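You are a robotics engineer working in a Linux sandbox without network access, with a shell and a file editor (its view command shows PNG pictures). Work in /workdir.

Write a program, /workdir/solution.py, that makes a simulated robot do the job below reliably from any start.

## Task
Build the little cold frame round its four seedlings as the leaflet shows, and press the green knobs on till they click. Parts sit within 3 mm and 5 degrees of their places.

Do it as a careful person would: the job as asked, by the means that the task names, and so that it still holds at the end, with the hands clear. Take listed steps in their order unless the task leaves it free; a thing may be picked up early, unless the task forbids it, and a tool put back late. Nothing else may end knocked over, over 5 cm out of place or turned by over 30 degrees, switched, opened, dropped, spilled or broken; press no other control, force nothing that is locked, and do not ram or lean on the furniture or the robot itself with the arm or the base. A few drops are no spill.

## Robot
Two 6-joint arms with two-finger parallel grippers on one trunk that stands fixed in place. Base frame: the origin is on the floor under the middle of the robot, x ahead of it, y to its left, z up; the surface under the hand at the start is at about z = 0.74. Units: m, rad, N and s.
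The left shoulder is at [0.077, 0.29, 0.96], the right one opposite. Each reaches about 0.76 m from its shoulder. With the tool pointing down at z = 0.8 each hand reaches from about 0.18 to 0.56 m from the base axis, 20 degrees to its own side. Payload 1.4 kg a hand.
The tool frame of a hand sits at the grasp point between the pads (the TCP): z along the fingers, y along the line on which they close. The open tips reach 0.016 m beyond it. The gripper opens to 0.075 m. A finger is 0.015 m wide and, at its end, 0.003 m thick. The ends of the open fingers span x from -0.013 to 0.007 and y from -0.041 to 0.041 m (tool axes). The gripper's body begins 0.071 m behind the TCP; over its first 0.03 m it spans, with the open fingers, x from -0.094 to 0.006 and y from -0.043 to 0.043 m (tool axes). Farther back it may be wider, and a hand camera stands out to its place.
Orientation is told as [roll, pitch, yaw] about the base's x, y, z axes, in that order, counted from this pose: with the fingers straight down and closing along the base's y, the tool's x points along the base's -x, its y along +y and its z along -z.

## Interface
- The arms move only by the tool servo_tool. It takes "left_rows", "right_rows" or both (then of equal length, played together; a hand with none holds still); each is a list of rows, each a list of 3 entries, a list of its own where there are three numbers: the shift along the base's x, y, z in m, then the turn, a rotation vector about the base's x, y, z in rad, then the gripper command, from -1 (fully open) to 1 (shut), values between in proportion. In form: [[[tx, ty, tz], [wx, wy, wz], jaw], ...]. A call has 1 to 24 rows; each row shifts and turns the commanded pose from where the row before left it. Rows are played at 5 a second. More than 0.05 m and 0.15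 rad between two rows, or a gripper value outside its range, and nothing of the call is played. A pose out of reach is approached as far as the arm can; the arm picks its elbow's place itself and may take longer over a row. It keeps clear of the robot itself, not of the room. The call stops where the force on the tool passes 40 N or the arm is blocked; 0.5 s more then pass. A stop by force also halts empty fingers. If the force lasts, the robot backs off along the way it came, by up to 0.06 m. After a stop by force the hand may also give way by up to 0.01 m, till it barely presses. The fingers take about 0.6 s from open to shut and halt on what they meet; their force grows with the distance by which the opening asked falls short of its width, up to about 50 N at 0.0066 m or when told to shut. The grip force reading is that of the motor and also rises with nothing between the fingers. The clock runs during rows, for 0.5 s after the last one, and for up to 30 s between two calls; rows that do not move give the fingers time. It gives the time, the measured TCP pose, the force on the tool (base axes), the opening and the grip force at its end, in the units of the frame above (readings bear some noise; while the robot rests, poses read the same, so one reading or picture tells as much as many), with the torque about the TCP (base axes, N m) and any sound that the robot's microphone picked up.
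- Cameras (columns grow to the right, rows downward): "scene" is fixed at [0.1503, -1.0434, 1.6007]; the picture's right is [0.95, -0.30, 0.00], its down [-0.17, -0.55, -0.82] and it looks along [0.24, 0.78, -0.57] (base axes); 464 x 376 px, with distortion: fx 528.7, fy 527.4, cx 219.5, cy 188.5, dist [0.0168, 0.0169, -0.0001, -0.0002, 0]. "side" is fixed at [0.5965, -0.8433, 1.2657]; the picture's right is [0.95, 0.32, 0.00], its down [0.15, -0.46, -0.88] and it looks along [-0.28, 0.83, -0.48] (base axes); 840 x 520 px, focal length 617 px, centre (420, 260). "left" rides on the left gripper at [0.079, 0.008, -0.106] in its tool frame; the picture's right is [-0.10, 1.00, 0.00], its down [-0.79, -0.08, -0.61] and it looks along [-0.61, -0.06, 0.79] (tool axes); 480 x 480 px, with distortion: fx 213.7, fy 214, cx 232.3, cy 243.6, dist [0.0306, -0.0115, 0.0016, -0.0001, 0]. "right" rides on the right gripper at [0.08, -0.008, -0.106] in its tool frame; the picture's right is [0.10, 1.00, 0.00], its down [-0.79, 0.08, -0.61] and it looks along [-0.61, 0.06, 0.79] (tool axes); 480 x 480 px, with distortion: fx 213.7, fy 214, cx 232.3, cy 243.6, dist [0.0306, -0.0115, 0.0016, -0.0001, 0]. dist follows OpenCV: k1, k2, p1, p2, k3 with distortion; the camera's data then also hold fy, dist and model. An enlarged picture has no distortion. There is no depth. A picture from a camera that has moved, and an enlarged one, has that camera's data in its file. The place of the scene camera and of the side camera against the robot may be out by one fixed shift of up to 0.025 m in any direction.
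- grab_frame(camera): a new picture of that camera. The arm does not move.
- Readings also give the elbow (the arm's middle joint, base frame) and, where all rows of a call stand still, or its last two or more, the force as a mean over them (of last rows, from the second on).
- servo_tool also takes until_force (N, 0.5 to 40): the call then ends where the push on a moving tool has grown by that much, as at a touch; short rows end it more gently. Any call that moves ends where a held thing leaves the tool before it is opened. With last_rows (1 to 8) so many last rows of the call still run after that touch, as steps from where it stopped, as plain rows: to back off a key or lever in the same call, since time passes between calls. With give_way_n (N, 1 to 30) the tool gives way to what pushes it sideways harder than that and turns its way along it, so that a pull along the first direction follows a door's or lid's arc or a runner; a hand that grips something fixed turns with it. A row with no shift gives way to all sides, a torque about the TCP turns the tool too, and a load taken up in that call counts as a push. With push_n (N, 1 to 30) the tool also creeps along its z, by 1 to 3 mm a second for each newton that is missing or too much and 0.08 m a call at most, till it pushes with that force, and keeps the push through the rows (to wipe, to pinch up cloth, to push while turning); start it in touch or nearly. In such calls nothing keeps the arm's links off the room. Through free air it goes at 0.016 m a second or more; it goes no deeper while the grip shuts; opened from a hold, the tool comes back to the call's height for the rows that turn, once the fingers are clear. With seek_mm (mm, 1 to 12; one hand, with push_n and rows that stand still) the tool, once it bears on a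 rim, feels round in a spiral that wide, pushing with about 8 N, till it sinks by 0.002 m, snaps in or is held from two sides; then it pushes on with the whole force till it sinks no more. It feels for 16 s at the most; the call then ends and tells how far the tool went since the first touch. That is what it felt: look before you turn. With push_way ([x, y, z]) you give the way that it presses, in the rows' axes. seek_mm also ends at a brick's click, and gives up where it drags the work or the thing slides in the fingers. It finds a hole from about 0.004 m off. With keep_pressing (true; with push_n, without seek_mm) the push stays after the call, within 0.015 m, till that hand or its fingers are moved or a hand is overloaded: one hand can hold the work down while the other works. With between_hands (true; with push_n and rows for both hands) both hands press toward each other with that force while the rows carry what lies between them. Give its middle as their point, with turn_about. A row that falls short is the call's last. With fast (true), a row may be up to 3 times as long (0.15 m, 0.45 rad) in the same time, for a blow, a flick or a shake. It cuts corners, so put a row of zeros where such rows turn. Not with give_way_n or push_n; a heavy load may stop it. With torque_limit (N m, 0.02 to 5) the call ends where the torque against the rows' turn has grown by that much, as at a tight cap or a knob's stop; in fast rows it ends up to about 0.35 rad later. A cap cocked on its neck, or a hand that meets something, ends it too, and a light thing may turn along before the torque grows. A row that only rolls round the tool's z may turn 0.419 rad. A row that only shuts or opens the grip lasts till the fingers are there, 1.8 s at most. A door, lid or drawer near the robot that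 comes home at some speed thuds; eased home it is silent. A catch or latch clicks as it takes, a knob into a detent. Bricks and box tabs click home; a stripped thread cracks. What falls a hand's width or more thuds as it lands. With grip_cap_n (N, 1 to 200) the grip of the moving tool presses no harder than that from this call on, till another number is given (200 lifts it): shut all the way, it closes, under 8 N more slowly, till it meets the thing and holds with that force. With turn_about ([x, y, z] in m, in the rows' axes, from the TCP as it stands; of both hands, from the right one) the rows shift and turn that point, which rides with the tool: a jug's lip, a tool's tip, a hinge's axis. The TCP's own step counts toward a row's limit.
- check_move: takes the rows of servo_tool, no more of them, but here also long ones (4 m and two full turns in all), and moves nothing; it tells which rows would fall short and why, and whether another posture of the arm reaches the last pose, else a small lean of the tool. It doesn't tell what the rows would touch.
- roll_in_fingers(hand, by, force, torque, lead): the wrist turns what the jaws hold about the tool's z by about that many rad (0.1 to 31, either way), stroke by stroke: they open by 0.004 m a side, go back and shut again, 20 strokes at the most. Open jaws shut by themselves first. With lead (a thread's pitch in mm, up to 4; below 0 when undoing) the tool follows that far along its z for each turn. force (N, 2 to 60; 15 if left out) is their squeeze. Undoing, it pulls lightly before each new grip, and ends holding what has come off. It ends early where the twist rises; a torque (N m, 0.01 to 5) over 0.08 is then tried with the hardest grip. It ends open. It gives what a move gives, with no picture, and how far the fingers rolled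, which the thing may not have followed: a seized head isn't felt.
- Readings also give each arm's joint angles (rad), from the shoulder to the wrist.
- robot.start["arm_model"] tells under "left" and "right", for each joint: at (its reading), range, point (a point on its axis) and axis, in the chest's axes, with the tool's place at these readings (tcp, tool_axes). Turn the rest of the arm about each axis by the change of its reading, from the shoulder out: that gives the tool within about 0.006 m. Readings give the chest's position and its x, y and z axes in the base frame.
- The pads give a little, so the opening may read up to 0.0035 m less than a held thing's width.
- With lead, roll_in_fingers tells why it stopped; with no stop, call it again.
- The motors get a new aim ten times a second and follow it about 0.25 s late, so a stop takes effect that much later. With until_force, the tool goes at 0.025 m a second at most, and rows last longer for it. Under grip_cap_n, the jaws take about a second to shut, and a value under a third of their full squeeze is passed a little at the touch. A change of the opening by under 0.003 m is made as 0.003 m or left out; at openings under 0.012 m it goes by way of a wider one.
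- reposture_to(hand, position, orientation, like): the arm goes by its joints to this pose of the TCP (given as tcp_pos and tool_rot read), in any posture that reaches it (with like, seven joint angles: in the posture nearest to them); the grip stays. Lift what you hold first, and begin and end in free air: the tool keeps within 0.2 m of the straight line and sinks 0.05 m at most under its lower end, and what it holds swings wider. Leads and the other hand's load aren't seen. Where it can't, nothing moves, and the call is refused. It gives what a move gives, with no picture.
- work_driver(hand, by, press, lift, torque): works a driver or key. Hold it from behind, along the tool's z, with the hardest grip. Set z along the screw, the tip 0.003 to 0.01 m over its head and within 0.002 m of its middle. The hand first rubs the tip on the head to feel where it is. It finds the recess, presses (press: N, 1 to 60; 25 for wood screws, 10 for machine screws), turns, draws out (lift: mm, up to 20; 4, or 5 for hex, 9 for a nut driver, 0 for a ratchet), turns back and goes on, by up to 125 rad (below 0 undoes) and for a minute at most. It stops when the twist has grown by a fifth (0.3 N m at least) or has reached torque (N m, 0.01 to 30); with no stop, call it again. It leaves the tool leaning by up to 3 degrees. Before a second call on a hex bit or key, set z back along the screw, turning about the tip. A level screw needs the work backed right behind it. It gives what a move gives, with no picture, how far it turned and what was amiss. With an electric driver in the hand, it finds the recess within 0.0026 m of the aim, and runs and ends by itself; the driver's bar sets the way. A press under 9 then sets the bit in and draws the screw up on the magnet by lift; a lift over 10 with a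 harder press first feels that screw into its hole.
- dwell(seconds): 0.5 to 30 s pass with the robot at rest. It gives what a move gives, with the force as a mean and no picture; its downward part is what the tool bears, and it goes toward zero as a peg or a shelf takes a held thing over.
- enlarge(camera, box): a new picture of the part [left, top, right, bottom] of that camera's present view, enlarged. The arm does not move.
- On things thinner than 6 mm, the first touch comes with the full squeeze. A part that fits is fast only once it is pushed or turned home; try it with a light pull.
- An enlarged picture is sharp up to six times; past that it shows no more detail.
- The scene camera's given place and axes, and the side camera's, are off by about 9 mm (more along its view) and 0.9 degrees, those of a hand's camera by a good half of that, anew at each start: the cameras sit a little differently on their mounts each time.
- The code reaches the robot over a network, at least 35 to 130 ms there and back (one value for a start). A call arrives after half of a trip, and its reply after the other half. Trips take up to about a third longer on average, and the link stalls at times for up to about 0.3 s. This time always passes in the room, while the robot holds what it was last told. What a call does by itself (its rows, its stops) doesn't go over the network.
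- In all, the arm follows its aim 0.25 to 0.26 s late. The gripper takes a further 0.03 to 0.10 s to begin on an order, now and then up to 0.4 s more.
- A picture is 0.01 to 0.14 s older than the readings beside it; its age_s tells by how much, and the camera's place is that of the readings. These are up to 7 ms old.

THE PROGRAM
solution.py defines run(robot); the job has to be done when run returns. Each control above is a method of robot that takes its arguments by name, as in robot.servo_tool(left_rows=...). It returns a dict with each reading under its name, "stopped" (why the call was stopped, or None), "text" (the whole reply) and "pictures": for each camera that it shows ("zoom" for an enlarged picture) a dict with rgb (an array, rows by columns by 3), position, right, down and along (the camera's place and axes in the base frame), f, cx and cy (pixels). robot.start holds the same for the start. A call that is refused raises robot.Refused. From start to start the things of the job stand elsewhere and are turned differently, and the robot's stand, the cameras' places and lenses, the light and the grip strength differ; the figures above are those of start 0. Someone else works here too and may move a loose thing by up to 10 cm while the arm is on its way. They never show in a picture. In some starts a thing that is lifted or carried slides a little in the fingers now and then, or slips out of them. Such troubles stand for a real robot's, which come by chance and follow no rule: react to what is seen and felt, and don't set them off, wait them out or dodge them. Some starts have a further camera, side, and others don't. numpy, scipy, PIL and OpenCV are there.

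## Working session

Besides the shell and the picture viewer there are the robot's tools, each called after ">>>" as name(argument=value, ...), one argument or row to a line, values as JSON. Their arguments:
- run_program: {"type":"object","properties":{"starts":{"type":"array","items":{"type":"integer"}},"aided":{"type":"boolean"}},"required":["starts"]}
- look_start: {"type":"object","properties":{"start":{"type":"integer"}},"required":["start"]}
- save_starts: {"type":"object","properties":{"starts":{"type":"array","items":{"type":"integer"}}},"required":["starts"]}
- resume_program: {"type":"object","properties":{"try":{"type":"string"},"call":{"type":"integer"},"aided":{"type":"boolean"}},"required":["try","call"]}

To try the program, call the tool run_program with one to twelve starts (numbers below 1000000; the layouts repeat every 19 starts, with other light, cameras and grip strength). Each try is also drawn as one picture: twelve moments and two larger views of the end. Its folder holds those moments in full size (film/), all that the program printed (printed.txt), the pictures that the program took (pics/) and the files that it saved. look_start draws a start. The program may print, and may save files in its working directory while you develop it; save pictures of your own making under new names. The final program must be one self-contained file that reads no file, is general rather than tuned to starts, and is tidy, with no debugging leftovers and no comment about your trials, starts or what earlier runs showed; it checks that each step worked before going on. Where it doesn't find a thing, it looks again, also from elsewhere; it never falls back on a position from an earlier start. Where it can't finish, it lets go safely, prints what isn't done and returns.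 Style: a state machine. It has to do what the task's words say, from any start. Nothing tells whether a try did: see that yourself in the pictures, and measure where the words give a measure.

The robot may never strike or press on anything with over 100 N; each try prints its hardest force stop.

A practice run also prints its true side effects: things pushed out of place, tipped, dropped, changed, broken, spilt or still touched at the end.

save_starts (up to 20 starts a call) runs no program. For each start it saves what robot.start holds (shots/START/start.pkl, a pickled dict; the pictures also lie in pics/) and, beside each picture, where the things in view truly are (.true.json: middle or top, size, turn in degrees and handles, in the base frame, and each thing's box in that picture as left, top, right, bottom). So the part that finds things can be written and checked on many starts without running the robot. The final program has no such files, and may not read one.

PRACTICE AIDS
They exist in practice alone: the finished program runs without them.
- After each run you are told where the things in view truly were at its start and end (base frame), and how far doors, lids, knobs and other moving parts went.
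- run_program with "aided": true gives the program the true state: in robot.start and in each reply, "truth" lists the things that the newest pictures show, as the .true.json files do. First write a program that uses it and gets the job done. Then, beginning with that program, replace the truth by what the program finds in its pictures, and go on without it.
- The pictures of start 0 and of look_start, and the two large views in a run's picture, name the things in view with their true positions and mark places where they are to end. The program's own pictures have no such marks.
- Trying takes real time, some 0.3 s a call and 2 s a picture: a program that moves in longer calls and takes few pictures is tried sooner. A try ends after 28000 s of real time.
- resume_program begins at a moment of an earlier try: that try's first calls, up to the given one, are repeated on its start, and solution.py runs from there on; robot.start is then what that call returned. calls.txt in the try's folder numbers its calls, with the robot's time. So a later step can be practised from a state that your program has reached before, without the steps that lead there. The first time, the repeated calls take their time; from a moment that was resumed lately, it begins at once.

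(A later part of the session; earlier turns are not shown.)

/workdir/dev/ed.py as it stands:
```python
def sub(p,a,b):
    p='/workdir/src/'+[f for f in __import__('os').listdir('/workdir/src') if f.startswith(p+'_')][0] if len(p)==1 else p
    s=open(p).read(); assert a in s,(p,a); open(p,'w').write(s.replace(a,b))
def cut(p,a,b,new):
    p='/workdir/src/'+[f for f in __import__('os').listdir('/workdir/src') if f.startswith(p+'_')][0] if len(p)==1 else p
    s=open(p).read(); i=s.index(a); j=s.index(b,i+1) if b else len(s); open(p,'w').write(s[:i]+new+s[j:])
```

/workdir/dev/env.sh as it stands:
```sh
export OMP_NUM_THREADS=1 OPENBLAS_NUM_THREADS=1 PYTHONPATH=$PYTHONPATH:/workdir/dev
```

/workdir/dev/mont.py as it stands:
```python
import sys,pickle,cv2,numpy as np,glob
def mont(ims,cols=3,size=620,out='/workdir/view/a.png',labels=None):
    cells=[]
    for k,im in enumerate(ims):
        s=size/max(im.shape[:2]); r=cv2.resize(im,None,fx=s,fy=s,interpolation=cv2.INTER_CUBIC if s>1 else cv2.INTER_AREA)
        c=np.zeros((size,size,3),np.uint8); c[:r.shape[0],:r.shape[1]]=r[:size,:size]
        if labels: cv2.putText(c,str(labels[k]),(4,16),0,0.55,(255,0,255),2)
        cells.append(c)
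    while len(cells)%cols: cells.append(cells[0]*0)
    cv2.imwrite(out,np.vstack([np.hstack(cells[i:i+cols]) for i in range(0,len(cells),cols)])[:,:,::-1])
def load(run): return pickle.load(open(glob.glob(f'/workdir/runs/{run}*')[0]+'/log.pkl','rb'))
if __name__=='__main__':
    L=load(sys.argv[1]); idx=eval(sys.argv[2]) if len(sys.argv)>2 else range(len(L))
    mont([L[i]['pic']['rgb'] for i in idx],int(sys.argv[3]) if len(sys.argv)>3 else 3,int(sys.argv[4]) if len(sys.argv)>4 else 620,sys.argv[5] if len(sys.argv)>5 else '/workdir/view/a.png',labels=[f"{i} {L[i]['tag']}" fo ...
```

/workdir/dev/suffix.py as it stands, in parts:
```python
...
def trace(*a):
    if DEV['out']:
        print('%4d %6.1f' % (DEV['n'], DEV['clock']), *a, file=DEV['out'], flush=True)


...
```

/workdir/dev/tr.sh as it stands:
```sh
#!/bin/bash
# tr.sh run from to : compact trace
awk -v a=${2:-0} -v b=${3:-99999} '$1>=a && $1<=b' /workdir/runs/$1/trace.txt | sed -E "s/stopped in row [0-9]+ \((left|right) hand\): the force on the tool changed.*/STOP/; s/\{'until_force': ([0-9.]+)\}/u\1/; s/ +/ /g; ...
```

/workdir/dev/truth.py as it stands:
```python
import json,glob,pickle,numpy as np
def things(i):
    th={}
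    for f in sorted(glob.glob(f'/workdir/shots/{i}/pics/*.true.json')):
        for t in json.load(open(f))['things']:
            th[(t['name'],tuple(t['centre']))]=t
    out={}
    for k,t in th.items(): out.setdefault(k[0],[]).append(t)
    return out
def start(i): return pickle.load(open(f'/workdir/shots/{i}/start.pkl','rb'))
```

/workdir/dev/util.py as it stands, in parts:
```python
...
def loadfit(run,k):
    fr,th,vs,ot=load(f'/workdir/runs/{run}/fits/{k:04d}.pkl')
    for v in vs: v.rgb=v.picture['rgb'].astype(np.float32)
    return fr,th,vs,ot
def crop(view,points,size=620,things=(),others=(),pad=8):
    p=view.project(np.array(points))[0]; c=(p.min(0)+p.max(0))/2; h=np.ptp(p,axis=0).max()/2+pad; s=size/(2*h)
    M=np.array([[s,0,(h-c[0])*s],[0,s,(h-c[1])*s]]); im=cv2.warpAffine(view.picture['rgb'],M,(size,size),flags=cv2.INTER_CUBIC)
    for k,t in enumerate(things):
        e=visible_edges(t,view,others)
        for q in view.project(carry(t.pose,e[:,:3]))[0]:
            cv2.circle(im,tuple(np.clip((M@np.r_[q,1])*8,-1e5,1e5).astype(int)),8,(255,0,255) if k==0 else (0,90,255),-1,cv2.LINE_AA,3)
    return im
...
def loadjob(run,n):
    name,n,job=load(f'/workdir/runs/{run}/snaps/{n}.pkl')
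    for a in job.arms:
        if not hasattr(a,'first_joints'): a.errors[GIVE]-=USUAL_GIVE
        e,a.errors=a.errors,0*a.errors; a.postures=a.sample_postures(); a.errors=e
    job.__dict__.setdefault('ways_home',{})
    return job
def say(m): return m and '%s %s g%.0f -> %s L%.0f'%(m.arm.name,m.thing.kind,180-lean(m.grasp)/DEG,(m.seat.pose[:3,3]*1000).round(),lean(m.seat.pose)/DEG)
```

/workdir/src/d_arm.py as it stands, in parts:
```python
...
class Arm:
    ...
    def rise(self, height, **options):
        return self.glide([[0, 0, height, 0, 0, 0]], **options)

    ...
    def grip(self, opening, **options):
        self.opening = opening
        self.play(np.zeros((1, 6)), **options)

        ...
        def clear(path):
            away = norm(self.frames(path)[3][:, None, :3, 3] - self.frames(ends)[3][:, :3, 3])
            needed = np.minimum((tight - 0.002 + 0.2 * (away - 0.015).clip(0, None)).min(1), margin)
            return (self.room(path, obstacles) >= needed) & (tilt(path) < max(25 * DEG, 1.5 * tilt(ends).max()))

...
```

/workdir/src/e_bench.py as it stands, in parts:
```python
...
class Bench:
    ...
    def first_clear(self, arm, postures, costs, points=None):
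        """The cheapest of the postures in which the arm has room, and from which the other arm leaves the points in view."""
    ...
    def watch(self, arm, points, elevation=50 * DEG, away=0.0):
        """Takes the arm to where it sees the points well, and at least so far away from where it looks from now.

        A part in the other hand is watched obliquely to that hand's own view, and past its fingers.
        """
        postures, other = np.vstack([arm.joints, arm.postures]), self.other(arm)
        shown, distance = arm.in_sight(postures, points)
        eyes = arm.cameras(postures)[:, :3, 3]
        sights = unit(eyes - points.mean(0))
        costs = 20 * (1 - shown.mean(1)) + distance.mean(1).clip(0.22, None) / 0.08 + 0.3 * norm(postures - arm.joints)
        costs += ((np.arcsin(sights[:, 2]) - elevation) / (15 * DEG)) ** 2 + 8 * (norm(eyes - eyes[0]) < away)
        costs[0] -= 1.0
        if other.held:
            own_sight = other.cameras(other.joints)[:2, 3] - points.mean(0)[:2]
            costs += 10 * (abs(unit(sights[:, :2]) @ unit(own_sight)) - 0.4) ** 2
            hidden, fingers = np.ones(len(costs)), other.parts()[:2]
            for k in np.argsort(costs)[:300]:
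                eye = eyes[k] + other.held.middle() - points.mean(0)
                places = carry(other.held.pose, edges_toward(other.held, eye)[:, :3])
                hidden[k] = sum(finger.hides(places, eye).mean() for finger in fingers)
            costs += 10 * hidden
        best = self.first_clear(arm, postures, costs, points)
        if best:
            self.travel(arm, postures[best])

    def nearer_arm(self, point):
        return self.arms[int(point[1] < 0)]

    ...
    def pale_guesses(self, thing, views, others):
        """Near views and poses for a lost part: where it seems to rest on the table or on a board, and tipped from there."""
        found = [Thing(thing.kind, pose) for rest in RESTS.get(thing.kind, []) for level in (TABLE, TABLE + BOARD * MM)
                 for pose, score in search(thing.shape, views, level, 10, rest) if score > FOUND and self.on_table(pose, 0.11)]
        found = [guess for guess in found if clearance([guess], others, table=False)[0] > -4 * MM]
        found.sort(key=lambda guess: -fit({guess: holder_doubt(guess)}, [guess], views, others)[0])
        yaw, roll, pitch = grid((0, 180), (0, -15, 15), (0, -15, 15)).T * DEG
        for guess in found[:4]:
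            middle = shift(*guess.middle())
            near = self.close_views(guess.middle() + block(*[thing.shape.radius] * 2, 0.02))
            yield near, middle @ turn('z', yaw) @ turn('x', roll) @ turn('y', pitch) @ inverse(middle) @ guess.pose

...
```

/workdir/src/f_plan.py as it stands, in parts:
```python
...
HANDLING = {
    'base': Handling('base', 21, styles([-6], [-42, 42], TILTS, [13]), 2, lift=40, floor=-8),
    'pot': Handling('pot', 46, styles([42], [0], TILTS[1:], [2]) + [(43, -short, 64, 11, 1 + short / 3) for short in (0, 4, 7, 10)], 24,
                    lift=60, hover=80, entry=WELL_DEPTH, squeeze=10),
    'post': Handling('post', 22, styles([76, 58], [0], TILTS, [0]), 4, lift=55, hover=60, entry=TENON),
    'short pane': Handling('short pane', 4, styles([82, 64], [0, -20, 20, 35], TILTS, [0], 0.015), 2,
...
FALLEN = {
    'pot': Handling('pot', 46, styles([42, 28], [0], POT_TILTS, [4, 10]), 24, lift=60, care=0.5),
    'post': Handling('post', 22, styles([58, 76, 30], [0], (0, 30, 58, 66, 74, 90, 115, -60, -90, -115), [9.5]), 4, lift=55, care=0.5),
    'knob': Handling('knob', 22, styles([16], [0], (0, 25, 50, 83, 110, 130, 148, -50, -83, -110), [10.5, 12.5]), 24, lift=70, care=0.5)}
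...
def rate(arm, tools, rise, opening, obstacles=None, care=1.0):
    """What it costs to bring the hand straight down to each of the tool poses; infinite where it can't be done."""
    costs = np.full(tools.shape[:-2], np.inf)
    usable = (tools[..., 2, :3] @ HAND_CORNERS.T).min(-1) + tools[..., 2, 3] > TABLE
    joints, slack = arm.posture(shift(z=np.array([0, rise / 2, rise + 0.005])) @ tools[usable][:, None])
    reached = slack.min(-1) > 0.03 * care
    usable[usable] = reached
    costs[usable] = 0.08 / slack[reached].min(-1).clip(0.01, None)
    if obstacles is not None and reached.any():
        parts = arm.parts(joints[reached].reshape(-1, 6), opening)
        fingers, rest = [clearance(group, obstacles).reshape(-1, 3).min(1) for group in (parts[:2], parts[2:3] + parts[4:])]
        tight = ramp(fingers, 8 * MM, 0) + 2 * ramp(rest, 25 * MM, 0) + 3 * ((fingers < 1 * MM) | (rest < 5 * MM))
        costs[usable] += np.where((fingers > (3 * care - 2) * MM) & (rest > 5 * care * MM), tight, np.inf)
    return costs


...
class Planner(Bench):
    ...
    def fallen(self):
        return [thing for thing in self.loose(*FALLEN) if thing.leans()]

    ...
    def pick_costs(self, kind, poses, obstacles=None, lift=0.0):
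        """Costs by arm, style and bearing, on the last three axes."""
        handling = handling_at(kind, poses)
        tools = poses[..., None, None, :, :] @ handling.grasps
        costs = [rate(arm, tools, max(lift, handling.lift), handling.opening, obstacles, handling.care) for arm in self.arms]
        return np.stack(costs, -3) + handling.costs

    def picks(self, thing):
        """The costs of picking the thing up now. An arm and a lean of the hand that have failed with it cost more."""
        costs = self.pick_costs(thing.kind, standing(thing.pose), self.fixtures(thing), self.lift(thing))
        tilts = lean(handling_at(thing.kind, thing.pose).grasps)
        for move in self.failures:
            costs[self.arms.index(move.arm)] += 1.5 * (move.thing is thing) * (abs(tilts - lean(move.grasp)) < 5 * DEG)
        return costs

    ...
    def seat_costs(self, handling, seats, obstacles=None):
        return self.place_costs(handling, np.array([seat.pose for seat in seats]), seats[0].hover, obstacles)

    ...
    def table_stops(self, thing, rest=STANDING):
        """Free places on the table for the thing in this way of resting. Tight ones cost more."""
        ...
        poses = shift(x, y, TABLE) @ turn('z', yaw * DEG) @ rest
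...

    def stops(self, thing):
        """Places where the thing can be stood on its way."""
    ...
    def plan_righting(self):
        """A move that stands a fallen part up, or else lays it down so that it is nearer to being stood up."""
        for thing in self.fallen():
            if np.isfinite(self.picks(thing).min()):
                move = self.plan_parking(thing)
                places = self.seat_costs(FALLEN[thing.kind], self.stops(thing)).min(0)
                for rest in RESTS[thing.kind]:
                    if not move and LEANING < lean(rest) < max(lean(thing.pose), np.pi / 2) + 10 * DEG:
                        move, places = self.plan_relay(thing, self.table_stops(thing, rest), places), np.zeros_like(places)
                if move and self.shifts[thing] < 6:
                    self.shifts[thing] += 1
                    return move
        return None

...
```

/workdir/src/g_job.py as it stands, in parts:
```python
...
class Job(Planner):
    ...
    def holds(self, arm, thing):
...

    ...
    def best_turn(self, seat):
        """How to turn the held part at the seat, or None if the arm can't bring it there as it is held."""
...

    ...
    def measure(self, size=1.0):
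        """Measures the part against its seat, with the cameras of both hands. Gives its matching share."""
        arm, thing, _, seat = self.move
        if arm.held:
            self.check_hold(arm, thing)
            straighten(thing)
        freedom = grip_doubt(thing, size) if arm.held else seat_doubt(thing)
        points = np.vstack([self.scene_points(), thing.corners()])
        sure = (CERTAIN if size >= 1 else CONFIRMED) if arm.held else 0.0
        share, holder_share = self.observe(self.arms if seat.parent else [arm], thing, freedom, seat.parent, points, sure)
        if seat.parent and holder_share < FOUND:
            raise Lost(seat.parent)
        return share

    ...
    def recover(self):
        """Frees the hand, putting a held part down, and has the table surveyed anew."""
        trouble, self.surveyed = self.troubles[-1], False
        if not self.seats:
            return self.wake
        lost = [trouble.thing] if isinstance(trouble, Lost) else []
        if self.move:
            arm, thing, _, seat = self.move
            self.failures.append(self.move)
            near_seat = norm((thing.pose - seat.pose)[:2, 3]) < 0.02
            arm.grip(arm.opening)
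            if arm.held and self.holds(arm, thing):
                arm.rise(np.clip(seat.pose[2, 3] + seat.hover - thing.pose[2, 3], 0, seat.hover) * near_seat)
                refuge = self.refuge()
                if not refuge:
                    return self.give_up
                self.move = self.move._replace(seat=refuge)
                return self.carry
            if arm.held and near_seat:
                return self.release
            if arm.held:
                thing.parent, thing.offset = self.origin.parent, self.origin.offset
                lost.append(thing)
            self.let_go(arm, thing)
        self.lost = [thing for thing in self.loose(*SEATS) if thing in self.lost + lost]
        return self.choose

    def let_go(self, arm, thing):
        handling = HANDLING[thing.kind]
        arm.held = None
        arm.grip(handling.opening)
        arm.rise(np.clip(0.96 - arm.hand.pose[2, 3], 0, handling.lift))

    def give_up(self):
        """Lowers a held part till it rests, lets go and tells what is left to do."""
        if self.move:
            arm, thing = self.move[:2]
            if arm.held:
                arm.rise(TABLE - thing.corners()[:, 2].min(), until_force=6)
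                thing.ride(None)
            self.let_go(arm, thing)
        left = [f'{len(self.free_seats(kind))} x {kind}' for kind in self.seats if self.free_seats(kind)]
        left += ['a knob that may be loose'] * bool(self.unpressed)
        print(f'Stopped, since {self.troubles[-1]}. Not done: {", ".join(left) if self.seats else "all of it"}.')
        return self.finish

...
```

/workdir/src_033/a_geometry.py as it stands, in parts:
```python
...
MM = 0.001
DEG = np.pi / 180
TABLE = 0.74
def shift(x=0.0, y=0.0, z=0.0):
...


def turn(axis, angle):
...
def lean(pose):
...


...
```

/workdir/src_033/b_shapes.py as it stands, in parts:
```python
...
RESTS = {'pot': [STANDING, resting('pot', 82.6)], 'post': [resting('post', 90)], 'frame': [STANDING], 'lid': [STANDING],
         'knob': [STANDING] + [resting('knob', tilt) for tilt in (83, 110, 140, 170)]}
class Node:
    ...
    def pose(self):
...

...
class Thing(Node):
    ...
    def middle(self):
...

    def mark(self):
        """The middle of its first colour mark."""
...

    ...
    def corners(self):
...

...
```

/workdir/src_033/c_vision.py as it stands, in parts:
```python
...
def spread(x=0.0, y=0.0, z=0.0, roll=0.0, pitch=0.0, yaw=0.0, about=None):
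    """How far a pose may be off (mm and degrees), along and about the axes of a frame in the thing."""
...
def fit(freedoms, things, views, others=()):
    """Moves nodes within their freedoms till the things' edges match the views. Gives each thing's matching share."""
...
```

View /workdir/view/a.png

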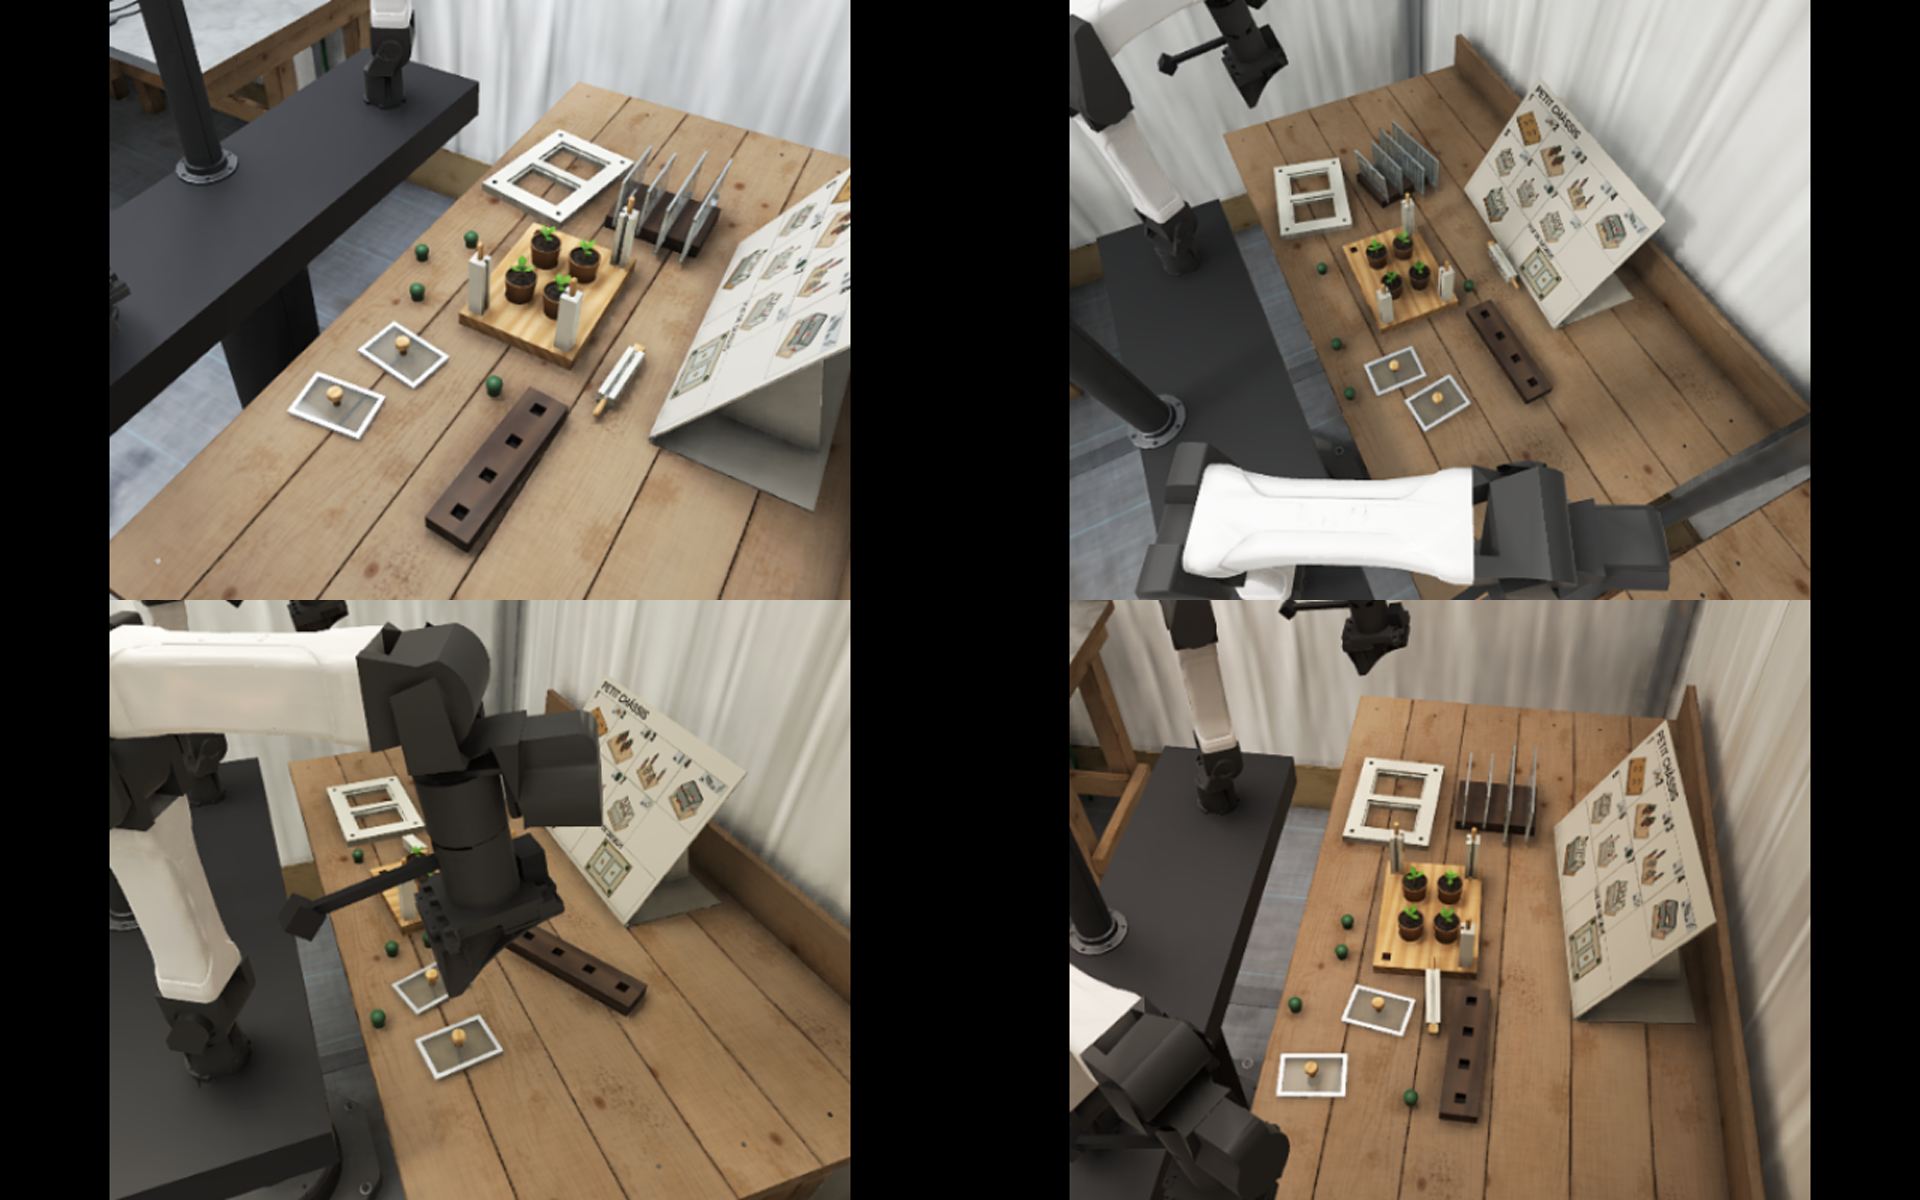

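```bash
cd /workdir/dev; . ./env.sh; grep -n "TROUBLE no grasp" /workdir/runs/034_start{47,48}/trace.txt | head -1;  grep -n "TROUBLE no grasp" /workdir/runs/034_start48/trace.txt | head -1; cat > t1.py <<'E'
from util import *
import re
for r in ('034_start52','034_start47','034_start48'):
    n=int([l for l in open(f'/workdir/runs/{r}/trace.txt') if 'TROUBLE no grasp' in l][0].split()[0])
    job=loadjob(r,n); t,=job.fallen(); H=FALLEN['post']
    print(r,t.pose.round(2)[:3].tolist())
    P0=job.pick_costs('post',t.pose); P=job.picks(t)
    print('free',np.isfinite(P0).sum(),'with obstacles',np.isfinite(P).sum())
    for a,s,b in zip(*np.nonzero(np.isfinite(P0))): print('  ',a,s,b,'h %.0f tilt %.0f'%(H.grasps[s,b,2,3]*1e3,180-lean(H.grasps[s,b])/DEG),'world %.0f'%(180-lean(t.pose@H.grasps[s,b])/DEG),P[a,s,b].round(1))
    places = job.seat_costs(H, job.stops(t)).min(0); print('placeable',[ (a,s,round(180-lean(H.grasps[s,0])/DEG)) for a,s in zip(*np.nonzero(np.isfinite(places).any(-1)))])
    print(len(job.table_stops(t,RESTS['post'][0])))
E
python t1.py
```

```text
/workdir/runs/034_start47/trace.txt:487: 530  681.5 TROUBLE no grasp gets the fallen post up
599: 689  934.1 TROUBLE no grasp gets the fallen post up
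034_start52 [[-0.01, 0.99, -0.12, 0.47], [-0.13, 0.12, 0.98, -0.04], [0.99, 0.02, 0.13, 0.75]]
free 14 with obstacles 8
   0 6 0 h 64 tilt 60 world 22 inf
   0 16 0 h 82 tilt 60 world 22 inf
   0 24 0 h 36 tilt 60 world 22 10.2
   1 4 2 h 56 tilt 90 world 8 inf
   1 5 2 h 52 tilt 115 world 33 9.7
   1 7 0 h 60 tilt 90 world 8 9.7
   1 8 0 h 56 tilt 115 world 33 inf
   1 15 2 h 70 tilt 115 world 33 13.4
   1 17 0 h 78 tilt 90 world 8 10.2
   1 18 0 h 74 tilt 115 world 33 20.2
   1 22 2 h 28 tilt 90 world 8 inf
   1 23 2 h 24 tilt 115 world 33 9.1
   1 25 0 h 32 tilt 90 world 8 10.2
   1 26 0 h 28 tilt 115 world 33 inf
placeable [(np.int64(0), np.int64(0), 30), (np.int64(0), np.int64(1), 58), (np.int64(0), np.int64(2), 66), (np.int64(0), np.int64(3), 74), (np.int64(0), np.int64(6), 60), (np.int64(0), np.int64(9), 0), (np.int64(0), np.int64(10), 30), (np.int64(0), np.int64(11), 58), (np.int64(0), np.int64(12), 66), (np.int64(0), np.int64(13), 74), (np.int64(0), np.int64(16), 60), (np.int64(0), np.int64(19), 58), (np.int64(0), np.int64(20), 66), (np.int64(0), np.int64(24), 60), (np.int64(1), np.int64(0), 30), (np.int64(1), np.int64(1), 58), (np.int64(1), np.int64(2), 66), (np.int64(1), np.int64(3), 74), (np.int64(1), np.int64(6), 60), (np.int64(1), np.int64(9), 0), (np.int64(1), np.int64(10), 30), (np.int64(1), np.int64(11), 58), (np.int64(1), np.int64(12), 66), (np.int64(1), np.int64(13), 74), (np.int64(1), np.int64(14), 90), (np.int64(1), np.int64(16), 60), (np.int64(1), np.int64(19), 58), (np.int64(1), np.int64(20), 66), (np.int64(1), np.int64(24), 60)]
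71
034_start47 [[1.0, -0.02, -0.05, 0.61], [-0.05, 0.0, -1.0, 0.08], [0.02, 1.0, 0.0, 0.75]]
free 0 with obstacles 0
placeable [(np.int64(0), np.int64(0), 30), (np.int64(0), np.int64(1), 58), (np.int64(0), np.int64(2), 66), (np.int64(0), np.int64(3), 74), (np.int64(0), np.int64(6), 60), (np.int64(0), np.int64(9), 0), (np.int64(0), np.int64(10), 30), (np.int64(0), np.int64(11), 58), (np.int64(0), np.int64(12), 66), (np.int64(0), np.int64(13), 74), (np.int64(0), np.int64(14), 90), (np.int64(0), np.int64(16), 60), (np.int64(0), np.int64(19), 58), (np.int64(0), np.int64(20), 66), (np.int64(0), np.int64(24), 60), (np.int64(1), np.int64(0), 30), (np.int64(1), np.int64(1), 58), (np.int64(1), np.int64(2), 66), (np.int64(1), np.int64(3), 74), (np.int64(1), np.int64(6), 60), (np.int64(1), np.int64(9), 0), (np.int64(1), np.int64(10), 30), (np.int64(1), np.int64(11), 58), (np.int64(1), np.int64(12), 66), (np.int64(1), np.int64(13), 74), (np.int64(1), np.int64(14), 90), (np.int64(1), np.int64(16), 60), (np.int64(1), np.int64(19), 58), (np.int64(1), np.int64(20), 66), (np.int64(1), np.int64(24), 60)]
71
034_start48 [[-0.15, -0.98, -0.15, 0.52], [0.44, -0.2, 0.88, 0.37], [-0.89, 0.06, 0.46, 0.75]]
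free 30 with obstacles 0
   0 0 0 h 65 tilt 30 world 33 inf
   0 0 3 h 65 tilt 30 world 65 inf
   0 1 0 h 61 tilt 58 world 6 inf
   0 1 3 h 61 tilt 58 world 73 inf
   0 2 0 h 60 tilt 66 world 5 inf
   0 2 3 h 60 tilt 66 world 76 inf
   0 3 0 h 59 tilt 74 world 12 inf
   0 4 0 h 56 tilt 90 world 28 inf
   0 5 0 h 52 tilt 115 world 53 inf
   0 6 2 h 64 tilt 60 world 4 inf
   0 7 2 h 60 tilt 90 world 28 inf
   0 8 2 h 56 tilt 115 world 53 inf
   0 10 3 h 83 tilt 30 world 65 inf
   0 11 0 h 79 tilt 58 world 6 inf
   0 11 3 h 79 tilt 58 world 73 inf
   0 12 0 h 78 tilt 66 world 5 inf
   0 12 3 h 78 tilt 66 world 76 inf
   0 13 0 h 77 tilt 74 world 12 inf
   0 14 0 h 74 tilt 90 world 28 inf
   0 15 0 h 70 tilt 115 world 53 inf
   0 16 2 h 82 tilt 60 world 4 inf
   0 17 2 h 78 tilt 90 world 28 inf
   0 18 2 h 74 tilt 115 world 53 inf
   0 19 0 h 33 tilt 58 world 6 inf
   0 20 0 h 32 tilt 66 world 5 inf
   0 21 0 h 31 tilt 74 world 12 inf
   0 22 0 h 28 tilt 90 world 28 inf
   0 23 0 h 24 tilt 115 world 53 inf
   0 24 2 h 36 tilt 60 world 4 inf
   0 25 2 h 32 tilt 90 world 28 inf
placeable [(np.int64(0), np.int64(0), 30), (np.int64(0), np.int64(1), 58), (np.int64(0), np.int64(2), 66), (np.int64(0), np.int64(3), 74), (np.int64(0), np.int64(6), 60), (np.int64(0), np.int64(9), 0), (np.int64(0), np.int64(10), 30), (np.int64(0), np.int64(11), 58), (np.int64(0), np.int64(12), 66), (np.int64(0), np.int64(13), 74), (np.int64(0), np.int64(16), 60), (np.int64(0), np.int64(19), 58), (np.int64(0), np.int64(20), 66), (np.int64(0), np.int64(24), 60), (np.int64(1), np.int64(0), 30), (np.int64(1), np.int64(1), 58), (np.int64(1), np.int64(2), 66), (np.int64(1), np.int64(3), 74), (np.int64(1), np.int64(6), 60), (np.int64(1), np.int64(10), 30), (np.int64(1), np.int64(11), 58), (np.int64(1), np.int64(12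), 66), (np.int64(1), np.int64(13), 74), (np.int64(1), np.int64(14), 90), (np.int64(1), np.int64(16), 60), (np.int64(1), np.int64(19), 58), (np.int64(1), np.int64(20), 66), (np.int64(1), np.int64(24), 60)]
226
```

```bash
cd /workdir/dev; . ./env.sh; W=140 bash tr.sh 034_start50 399 530 | grep -v " rows u10" | head -90
```

```text
399 JUMP 104 examine post [0.61] 875.7/86.5 [393.76 226.72 762.12] [ 0.07 -1. 0.07]
399 fit 105 examine post [0.61] hand 0.1/0.1 hand 0.1/0.1 post 0.1/0.1
399 seek post True [393.83 226.71 762.19] lean 86 False
399 STATE choose
399 STATE grasp right post [393.83 226.71 762.19] to [ 567. -230. 763.] tilt 60
402 fit 106 sight post [0.64] hand 0.3/0.0 post 0.9/0.6
403 r 3 rows u12 at [398.2, 176.2, 790.3] F [-2.0, -3.5, 0.7] w 31.9 g 0.1 
404 r 1 rows u12 at [399.7, 178.3, 789.9] F [-1.7, -2.4, -0.1] w 31.9 g 0.1 
405 r 1 rows u12 at [399.7, 178.3, 789.7] F [-1.6, -1.8, 0.3] w 31.9 g 0.0 
406 r 1 rows u12 at [398.7, 176.6, 787.2] F [1.3, 0.9, 0.2] w 31.9 g 0.0 
407 fit 107 sight post [0.6] hand 1.5/0.1 post 1.9/0.2
408 r 1 rows u12 at [397.3, 179.7, 791.6] F [-3.2, -3.0, -0.4] w 31.9 g 0.0 
409 r 1 rows u12 at [396.9, 178.5, 789.6] F [0.0, -1.8, 0.4] w 31.9 g 0.1 
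410 r 1 rows u12 at [395.2, 177.0, 785.8] F [2.8, 3.4, -0.3] w 31.9 g 0.0 
411 r 1 rows u12 at [396.3, 177.4, 786.0] F [1.5, 2.4, -0.7] w 31.9 g 0.0 
412 fit 108 sight post [0.61] hand 0.5/0.1 post 0.5/0.3
413 r 1 rows u12 at [398.6, 180.8, 793.0] F [-3.4, -1.7, -0.3] w 31.9 g 0.1 
414 r 1 rows u12 at [396.4, 176.2, 785.6] F [2.0, 2.9, -0.3] w 31.9 g 0.0 
415 r 1 rows u12 at [396.9, 178.1, 787.9] F [0.6, 0.9, -0.1] w 31.9 g 0.1 
416 fit 109 sight post [0.58] hand 1.0/0.1 post 1.1/0.2
417 r 1 rows {'grip_cap_n': 200} at [396.7, 178.2, 788.0] F [0.3, -0.9, 0.2] w 21.3 g 57.8 
418 STATE carry
419 fit 110 carry post [0.59] post 0.5/0.3
421 STATE insert
423 fit 111 measure post [0.55 0.85 0.87] post 1.4/0.2 hand 1.0/0.4 hand 1.6/0.3 post 2.8/1.6
423 off [ 0.43 -2.56 57.41] [-1.08 -0. 0.41] miss 2.9
428 fit 112 measure post [0.56 0.82 0.87] post 1.6/0.0 hand 0.7/0.1 hand 1.7/0.0 post 0.3/0.6
428 off [ 0.6 -1.04 18.96] [ 0. 0.15 -0.43] miss 1.2
433 fit 113 measure post [0.57 0.82 0.87] post 1.4/0.1 hand 1.1/0.1 hand 1.1/0.3 post 0.3/0.6
433 off [-0.6 -1.66 16.03] [-0.16 0.18 0. ] miss 1.8
437 fit 114 measure post [0.56 0.82 0.87] post 0.3/0.0 hand 0.3/0.0 hand 0.3/0.1 post 0.3/0.5
437 off [ 0.44 0.65 17.86] [ 0.04 -0.04 -0.03] miss 0.8
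438 r 1 rows u8 at [557.3, -217.0, 847.5] F [-0.9, 0.7, -0.5] w 21.3 g 58.1 
439 r 1 rows u8 at [557.7, -217.3, 842.3] F [-1.9, 0.4, 4.8] w 21.3 g 58.4 
441 fit 115 measure post [0.59 0.82 0.84] post 2.4/0.3 hand 1.4/0.2 hand 2.8/0.2 post 0.3/0.6
441 off [3.11 0.74 9.33] [-1.34 -1.62 0.2 ] miss 3.5
444 fit 116 measure post [0.61 0.81 0.85] post 0.4/0.0 hand 0.2/0.0 hand 0.7/0.1 post 0.2/0.6
444 off [2.46 1.53 9.24] [-0.82 -1.13 0.38] miss 3.1
450 fit 117 measure post [0.58 0.83 0.86] post 0.5/0.1 hand 0.4/0.0 hand 1.0/0.1 post 0.3/0.5
450 off [ 0.59 0.14 18.17] [ 0.26 -0.09 -0.4 ] miss 0.7
451 r 1 rows u8 at [557.6, -219.4, 844.8] F [-0.5, 0.4, 0.9] w 21.3 g 58.2 
452 r 1 rows u8 at [558.0, -220.1, 842.0] F [-2.9, 0.8, 5.6] w 21.3 g 57.9 
454 fit 118 measure post [0.6 0.81 0.85] post 0.7/0.1 hand 0.5/0.0 hand 2.2/0.1 post 0.3/0.5
454 off [ 3.27 -2.29 9.27] [-1.89 -1.42 -0.35] miss 4.6
457 fit 119 measure post [0.6 0.8 0.85] post 0.4/0.0 hand 0.2/0.1 hand 0.6/0.1 post 0.3/0.5
457 off [ 1.79 -1.57 9.21] [-1.17 -0.71 -0.08] miss 2.7
463 fit 120 measure post [0.58 0.82 0.86] post 0.3/0.1 hand 0.3/0.0 hand 1.4/0.2 post 0.3/0.5
463 off [ 1.15 0.18 18.9 ] [ 0.25 -0.34 -0.32] miss 1.3
466 fit 121 measure post [0.59 0.83 0.86] post 0.2/0.0 hand 0.3/0.0 hand 0.4/0.1 post 0.3/0.5
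466 off [-0.72 -0.77 15.92] [-0.16 0.32 0.13] miss 1.2
469 fit 122 measure post [0.58 0.82 0.85] post 0.2/0.0 hand 0.1/0.0 hand 0.5/0.1 post 0.3/0.5
469 off [-0.25 -0.48 17.42] [-0.05 0.19 0.1 ] miss 0.6
470 r 1 rows u8 at [557.2, -219.9, 846.7] F [-2.0, -1.9, -0.4] w 21.3 g 57.6 
471 r 1 rows u8 at [557.8, -220.6, 842.3] F [-3.0, 0.0, 5.7] w 21.3 g 58.0 
473 fit 123 measure post [0.59 0.82 0.86] post 1.3/0.1 hand 0.5/0.1 hand 2.4/0.2 post 0.3/0.5
473 off [ 3.08 -2.34 9.32] [-1.72 -1.53 0.14] miss 4.4
474 TROUBLE the left arm finds no place to look from
474 STATE recover
475 r 1 rows {} at [557.4, -220.2, 844.3] F [1.5, 2.4, 0.8] w 21.3 g 57.9 
476 STATE carry
477 fit 124 carry post [0.61] post 0.2/0.4
479 STATE insert
480 fit 125 measure post [0.56] post 0.1/0.4
480 off [ 0.92 0.14 58.88] [ 0.21 -0.7 -0.35] miss 1.1
484 fit 126 measure post [0.59] post 0.2/0.2
484 off [-0.03 0.26 1.51] [0.08 0.71 0.04] miss 0.3
485 r 1 rows u8 at [397.8, 177.7, 788.1] F [1.4, 1.9, 4.0] w 21.3 g 58.1 
486 fit 127 measure post [0.65] post 0.4/0.3
486 off [-0.69 -1.18 -1.46] [-0.2 0.8 -0.01] miss 1.4
486 STATE release
487 r 1 rows {} at [397.9, 179.0, 787.3] F [-2.2, -2.1, 0.5] w 28.3 g 0.1 
488 STATE verify
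489 fit 128 measure post [0.65] hand 1.1/0.2 post 0.5/1.2
489 off [-0.33 -0.28 0.24] [1.06 0.45 0.05] miss 0.5
489 STATE choose
489 STATE survey
515 JUMP 129 find_again base [0.65] 1.3/0.7 [430.04 45.47 762.08] [-0. 0. 1.]
515 JUMP 130 find_again post rack [0.75] 0.4/0.1 [ 551.17 -205.48 741.06] [0. 0. 1.]
515 JUMP 131 find_again pane rack [0.6] 2.3/0.4 [559.35 323.58 739.45] [0. 0. 1.]
517 fit 132 check_rack post rack [0.94] post 2.8/0.1
517 fit 133 check_rack post rack [0.95] post 0.1/0.0
517 fit 134 check_rack post [0.81] post 0.3/0.7
519 fit 135 check_rack pane rack [0.76] pane 1.4/0.4
519 fit 136 check_rack pane rack [0.76] pane 0.0/0.0
519 fit 137 check_rack short pane [0.78] short 0.3/0.1
519 fit 138 check_rack short pane [0.81] short 0.3/0.1
519 fit 139 check_rack long pane [0.79] long 0.1/0.1
519 fit 140 check_rack long pane [0.74] long 0.1/0.1
519 STATE choose
519 STATE grasp right post [393.34 228.13 762.39] to [ 568. -231. 761.] tilt 60
```

```bash
cd /workdir/dev; . ./env.sh; python - <<'E'
from ed import *
sub('e',"            middle = shift(*guess.middle())\n","            middle = shift(*guess.mark())\n")
sub('e','''        best = self.first_clear(arm, postures, costs, points)
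        if best:
''','''        try:
            best = self.first_clear(arm, postures, costs, points)
        except Trouble:
            return
        if best:
''')
sub('e','''"""Takes the arm to where it sees the points well, and at least so far away from where it looks from now.
''','''"""Takes the arm to where it sees the points well, if it can, and at least so far away from where it looks from now.
''')
sub('f',"    costs = np.full(tools.shape[:-2], np.inf)\n","    costs, gap = np.full(tools.shape[:-2], np.inf), (3 * care - 2) * MM\n")
sub('f',"+ tools[..., 2, 3] > TABLE\n","+ tools[..., 2, 3] > TABLE + gap\n")
sub('f',"(fingers > (3 * care - 2) * MM)","(fingers > gap)")
sub('f','''                for rest in RESTS[thing.kind]:
''','''                side_up = turn('z', np.round(np.arctan2(thing.pose[2, 1], -thing.pose[2, 0]) / (np.pi / 2)) * np.pi / 2)
                for rest in RESTS[thing.kind] @ side_up:
''')
cut('g','''                if not refuge:
                    return self.give_up''','''            if arm.held:
                thing.parent''','''                if refuge:
                    self.move = self.move._replace(seat=refuge)
                    return self.carry
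            elif arm.held and near_seat:
                return self.release
''')
cut('g','''            if arm.held:
                thing.parent, thing.offset = self.origin''','''        self.lost = [thing for''','''            lost += [thing] * bool(arm.held)
            self.let_go(arm, thing)
''')
cut('g','    def let_go(','        left = [','''    def let_go(self, arm, thing):
        """Opens the hand and takes it clear. A part that it still holds is first let down till it rests."""
        handling = HANDLING[thing.kind]
        if arm.held:
            if self.holds(arm, thing):
                arm.rise(TABLE - thing.corners()[:, 2].min(), until_force=6)
            arm.held, thing.parent, thing.offset = None, self.origin.parent, self.origin.offset
        arm.grip(handling.opening)
        arm.rise(np.clip(0.96 - arm.hand.pose[2, 3], 0, handling.lift))

    def give_up(self):
        """Lets go and tells what is left to do."""
        if self.move:
            self.let_go(*self.move[:2])
''')
E
sed -n '/def recover/,/def finish/p' ../src/g_job.py; cat > t1.py <<'E'
from util import *
job=loadjob('034_start52',437); t0=time.time(); print(say(job.plan_righting()),time.time()-t0)
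job=loadjob('034_start49',729); print(job.best_turn(job.move.seat))
fr,th,vs,ot=loadfit('034_start50',105)
t=th[0]; P=t.pose
for name,piv in (('mid',t.middle()),('mark',t.mark())):
  for yaw in (0,180):
    t.offset=shift(*piv)@turn('z',yaw*DEG)@shift(*-piv)@P
    print(name,yaw,fit({t:spread(6, 6, 6, 8, 8, 8, about=shift(*t.shape.centre))},[t],vs,ot),t.mark()*1000)
    if name=='mark': cv2.imwrite(f'/workdir/view/{yaw}.png',np.hstack([crop(v,t.corners(),500,[t],ot) for v in vs])[...,::-1])
cv2.imwrite('/workdir/view/a.png',np.vstack([cv2.imread(f'/workdir/view/{y}.png') for y in (0,180)]))
E
python t1.py
```

```text
    def recover(self):
        """Frees the hand, putting a held part down, and has the table surveyed anew."""
        trouble, self.surveyed = self.troubles[-1], False
        if not self.seats:
            return self.wake
        lost = [trouble.thing] if isinstance(trouble, Lost) else []
        if self.move:
            arm, thing, _, seat = self.move
            self.failures.append(self.move)
            near_seat = norm((thing.pose - seat.pose)[:2, 3]) < 0.02
            arm.grip(arm.opening)
            if arm.held and self.holds(arm, thing):
                arm.rise(np.clip(seat.pose[2, 3] + seat.hover - thing.pose[2, 3], 0, seat.hover) * near_seat)
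                refuge = self.refuge()
                if refuge:
                    self.move = self.move._replace(seat=refuge)
                    return self.carry
            elif arm.held and near_seat:
                return self.release
            lost += [thing] * bool(arm.held)
            self.let_go(arm, thing)
        self.lost = [thing for thing in self.loose(*SEATS) if thing in self.lost + lost]
        return self.choose

    def let_go(self, arm, thing):
        """Opens the hand and takes it clear. A part that it still holds is first let down till it rests."""
        handling = HANDLING[thing.kind]
        if arm.held:
            if self.holds(arm, thing):
                arm.rise(TABLE - thing.corners()[:, 2].min(), until_force=6)
            arm.held, thing.parent, thing.offset = None, self.origin.parent, self.origin.offset
        arm.grip(handling.opening)
        arm.rise(np.clip(0.96 - arm.hand.pose[2, 3], 0, handling.lift))

    def give_up(self):
        """Lets go and tells what is left to do."""
        if self.move:
            self.let_go(*self.move[:2])
        left = [f'{len(self.free_seats(kind))} x {kind}' for kind in self.seats if self.free_seats(kind)]
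        left += ['a knob that may be loose'] * bool(self.unpressed)
        print(f'Stopped, since {self.troubles[-1]}. Not done: {", ".join(left) if self.seats else "all of it"}.')
        return self.finish

    def finish(self):
right post g115 -> [ 413. -203.  751.] L90 0.8160290718078613
<b_shapes.Node object at 0x7fcdc022a8d0>
mid 0 [0.61] [396.65 181.84 771.24]
mid 180 [0.79] [396.71 180.8  771.39]
mark 0 [0.61] [396.65 181.84 771.24]
mark 180 [0.79] [396.71 180.8  771.39]
```

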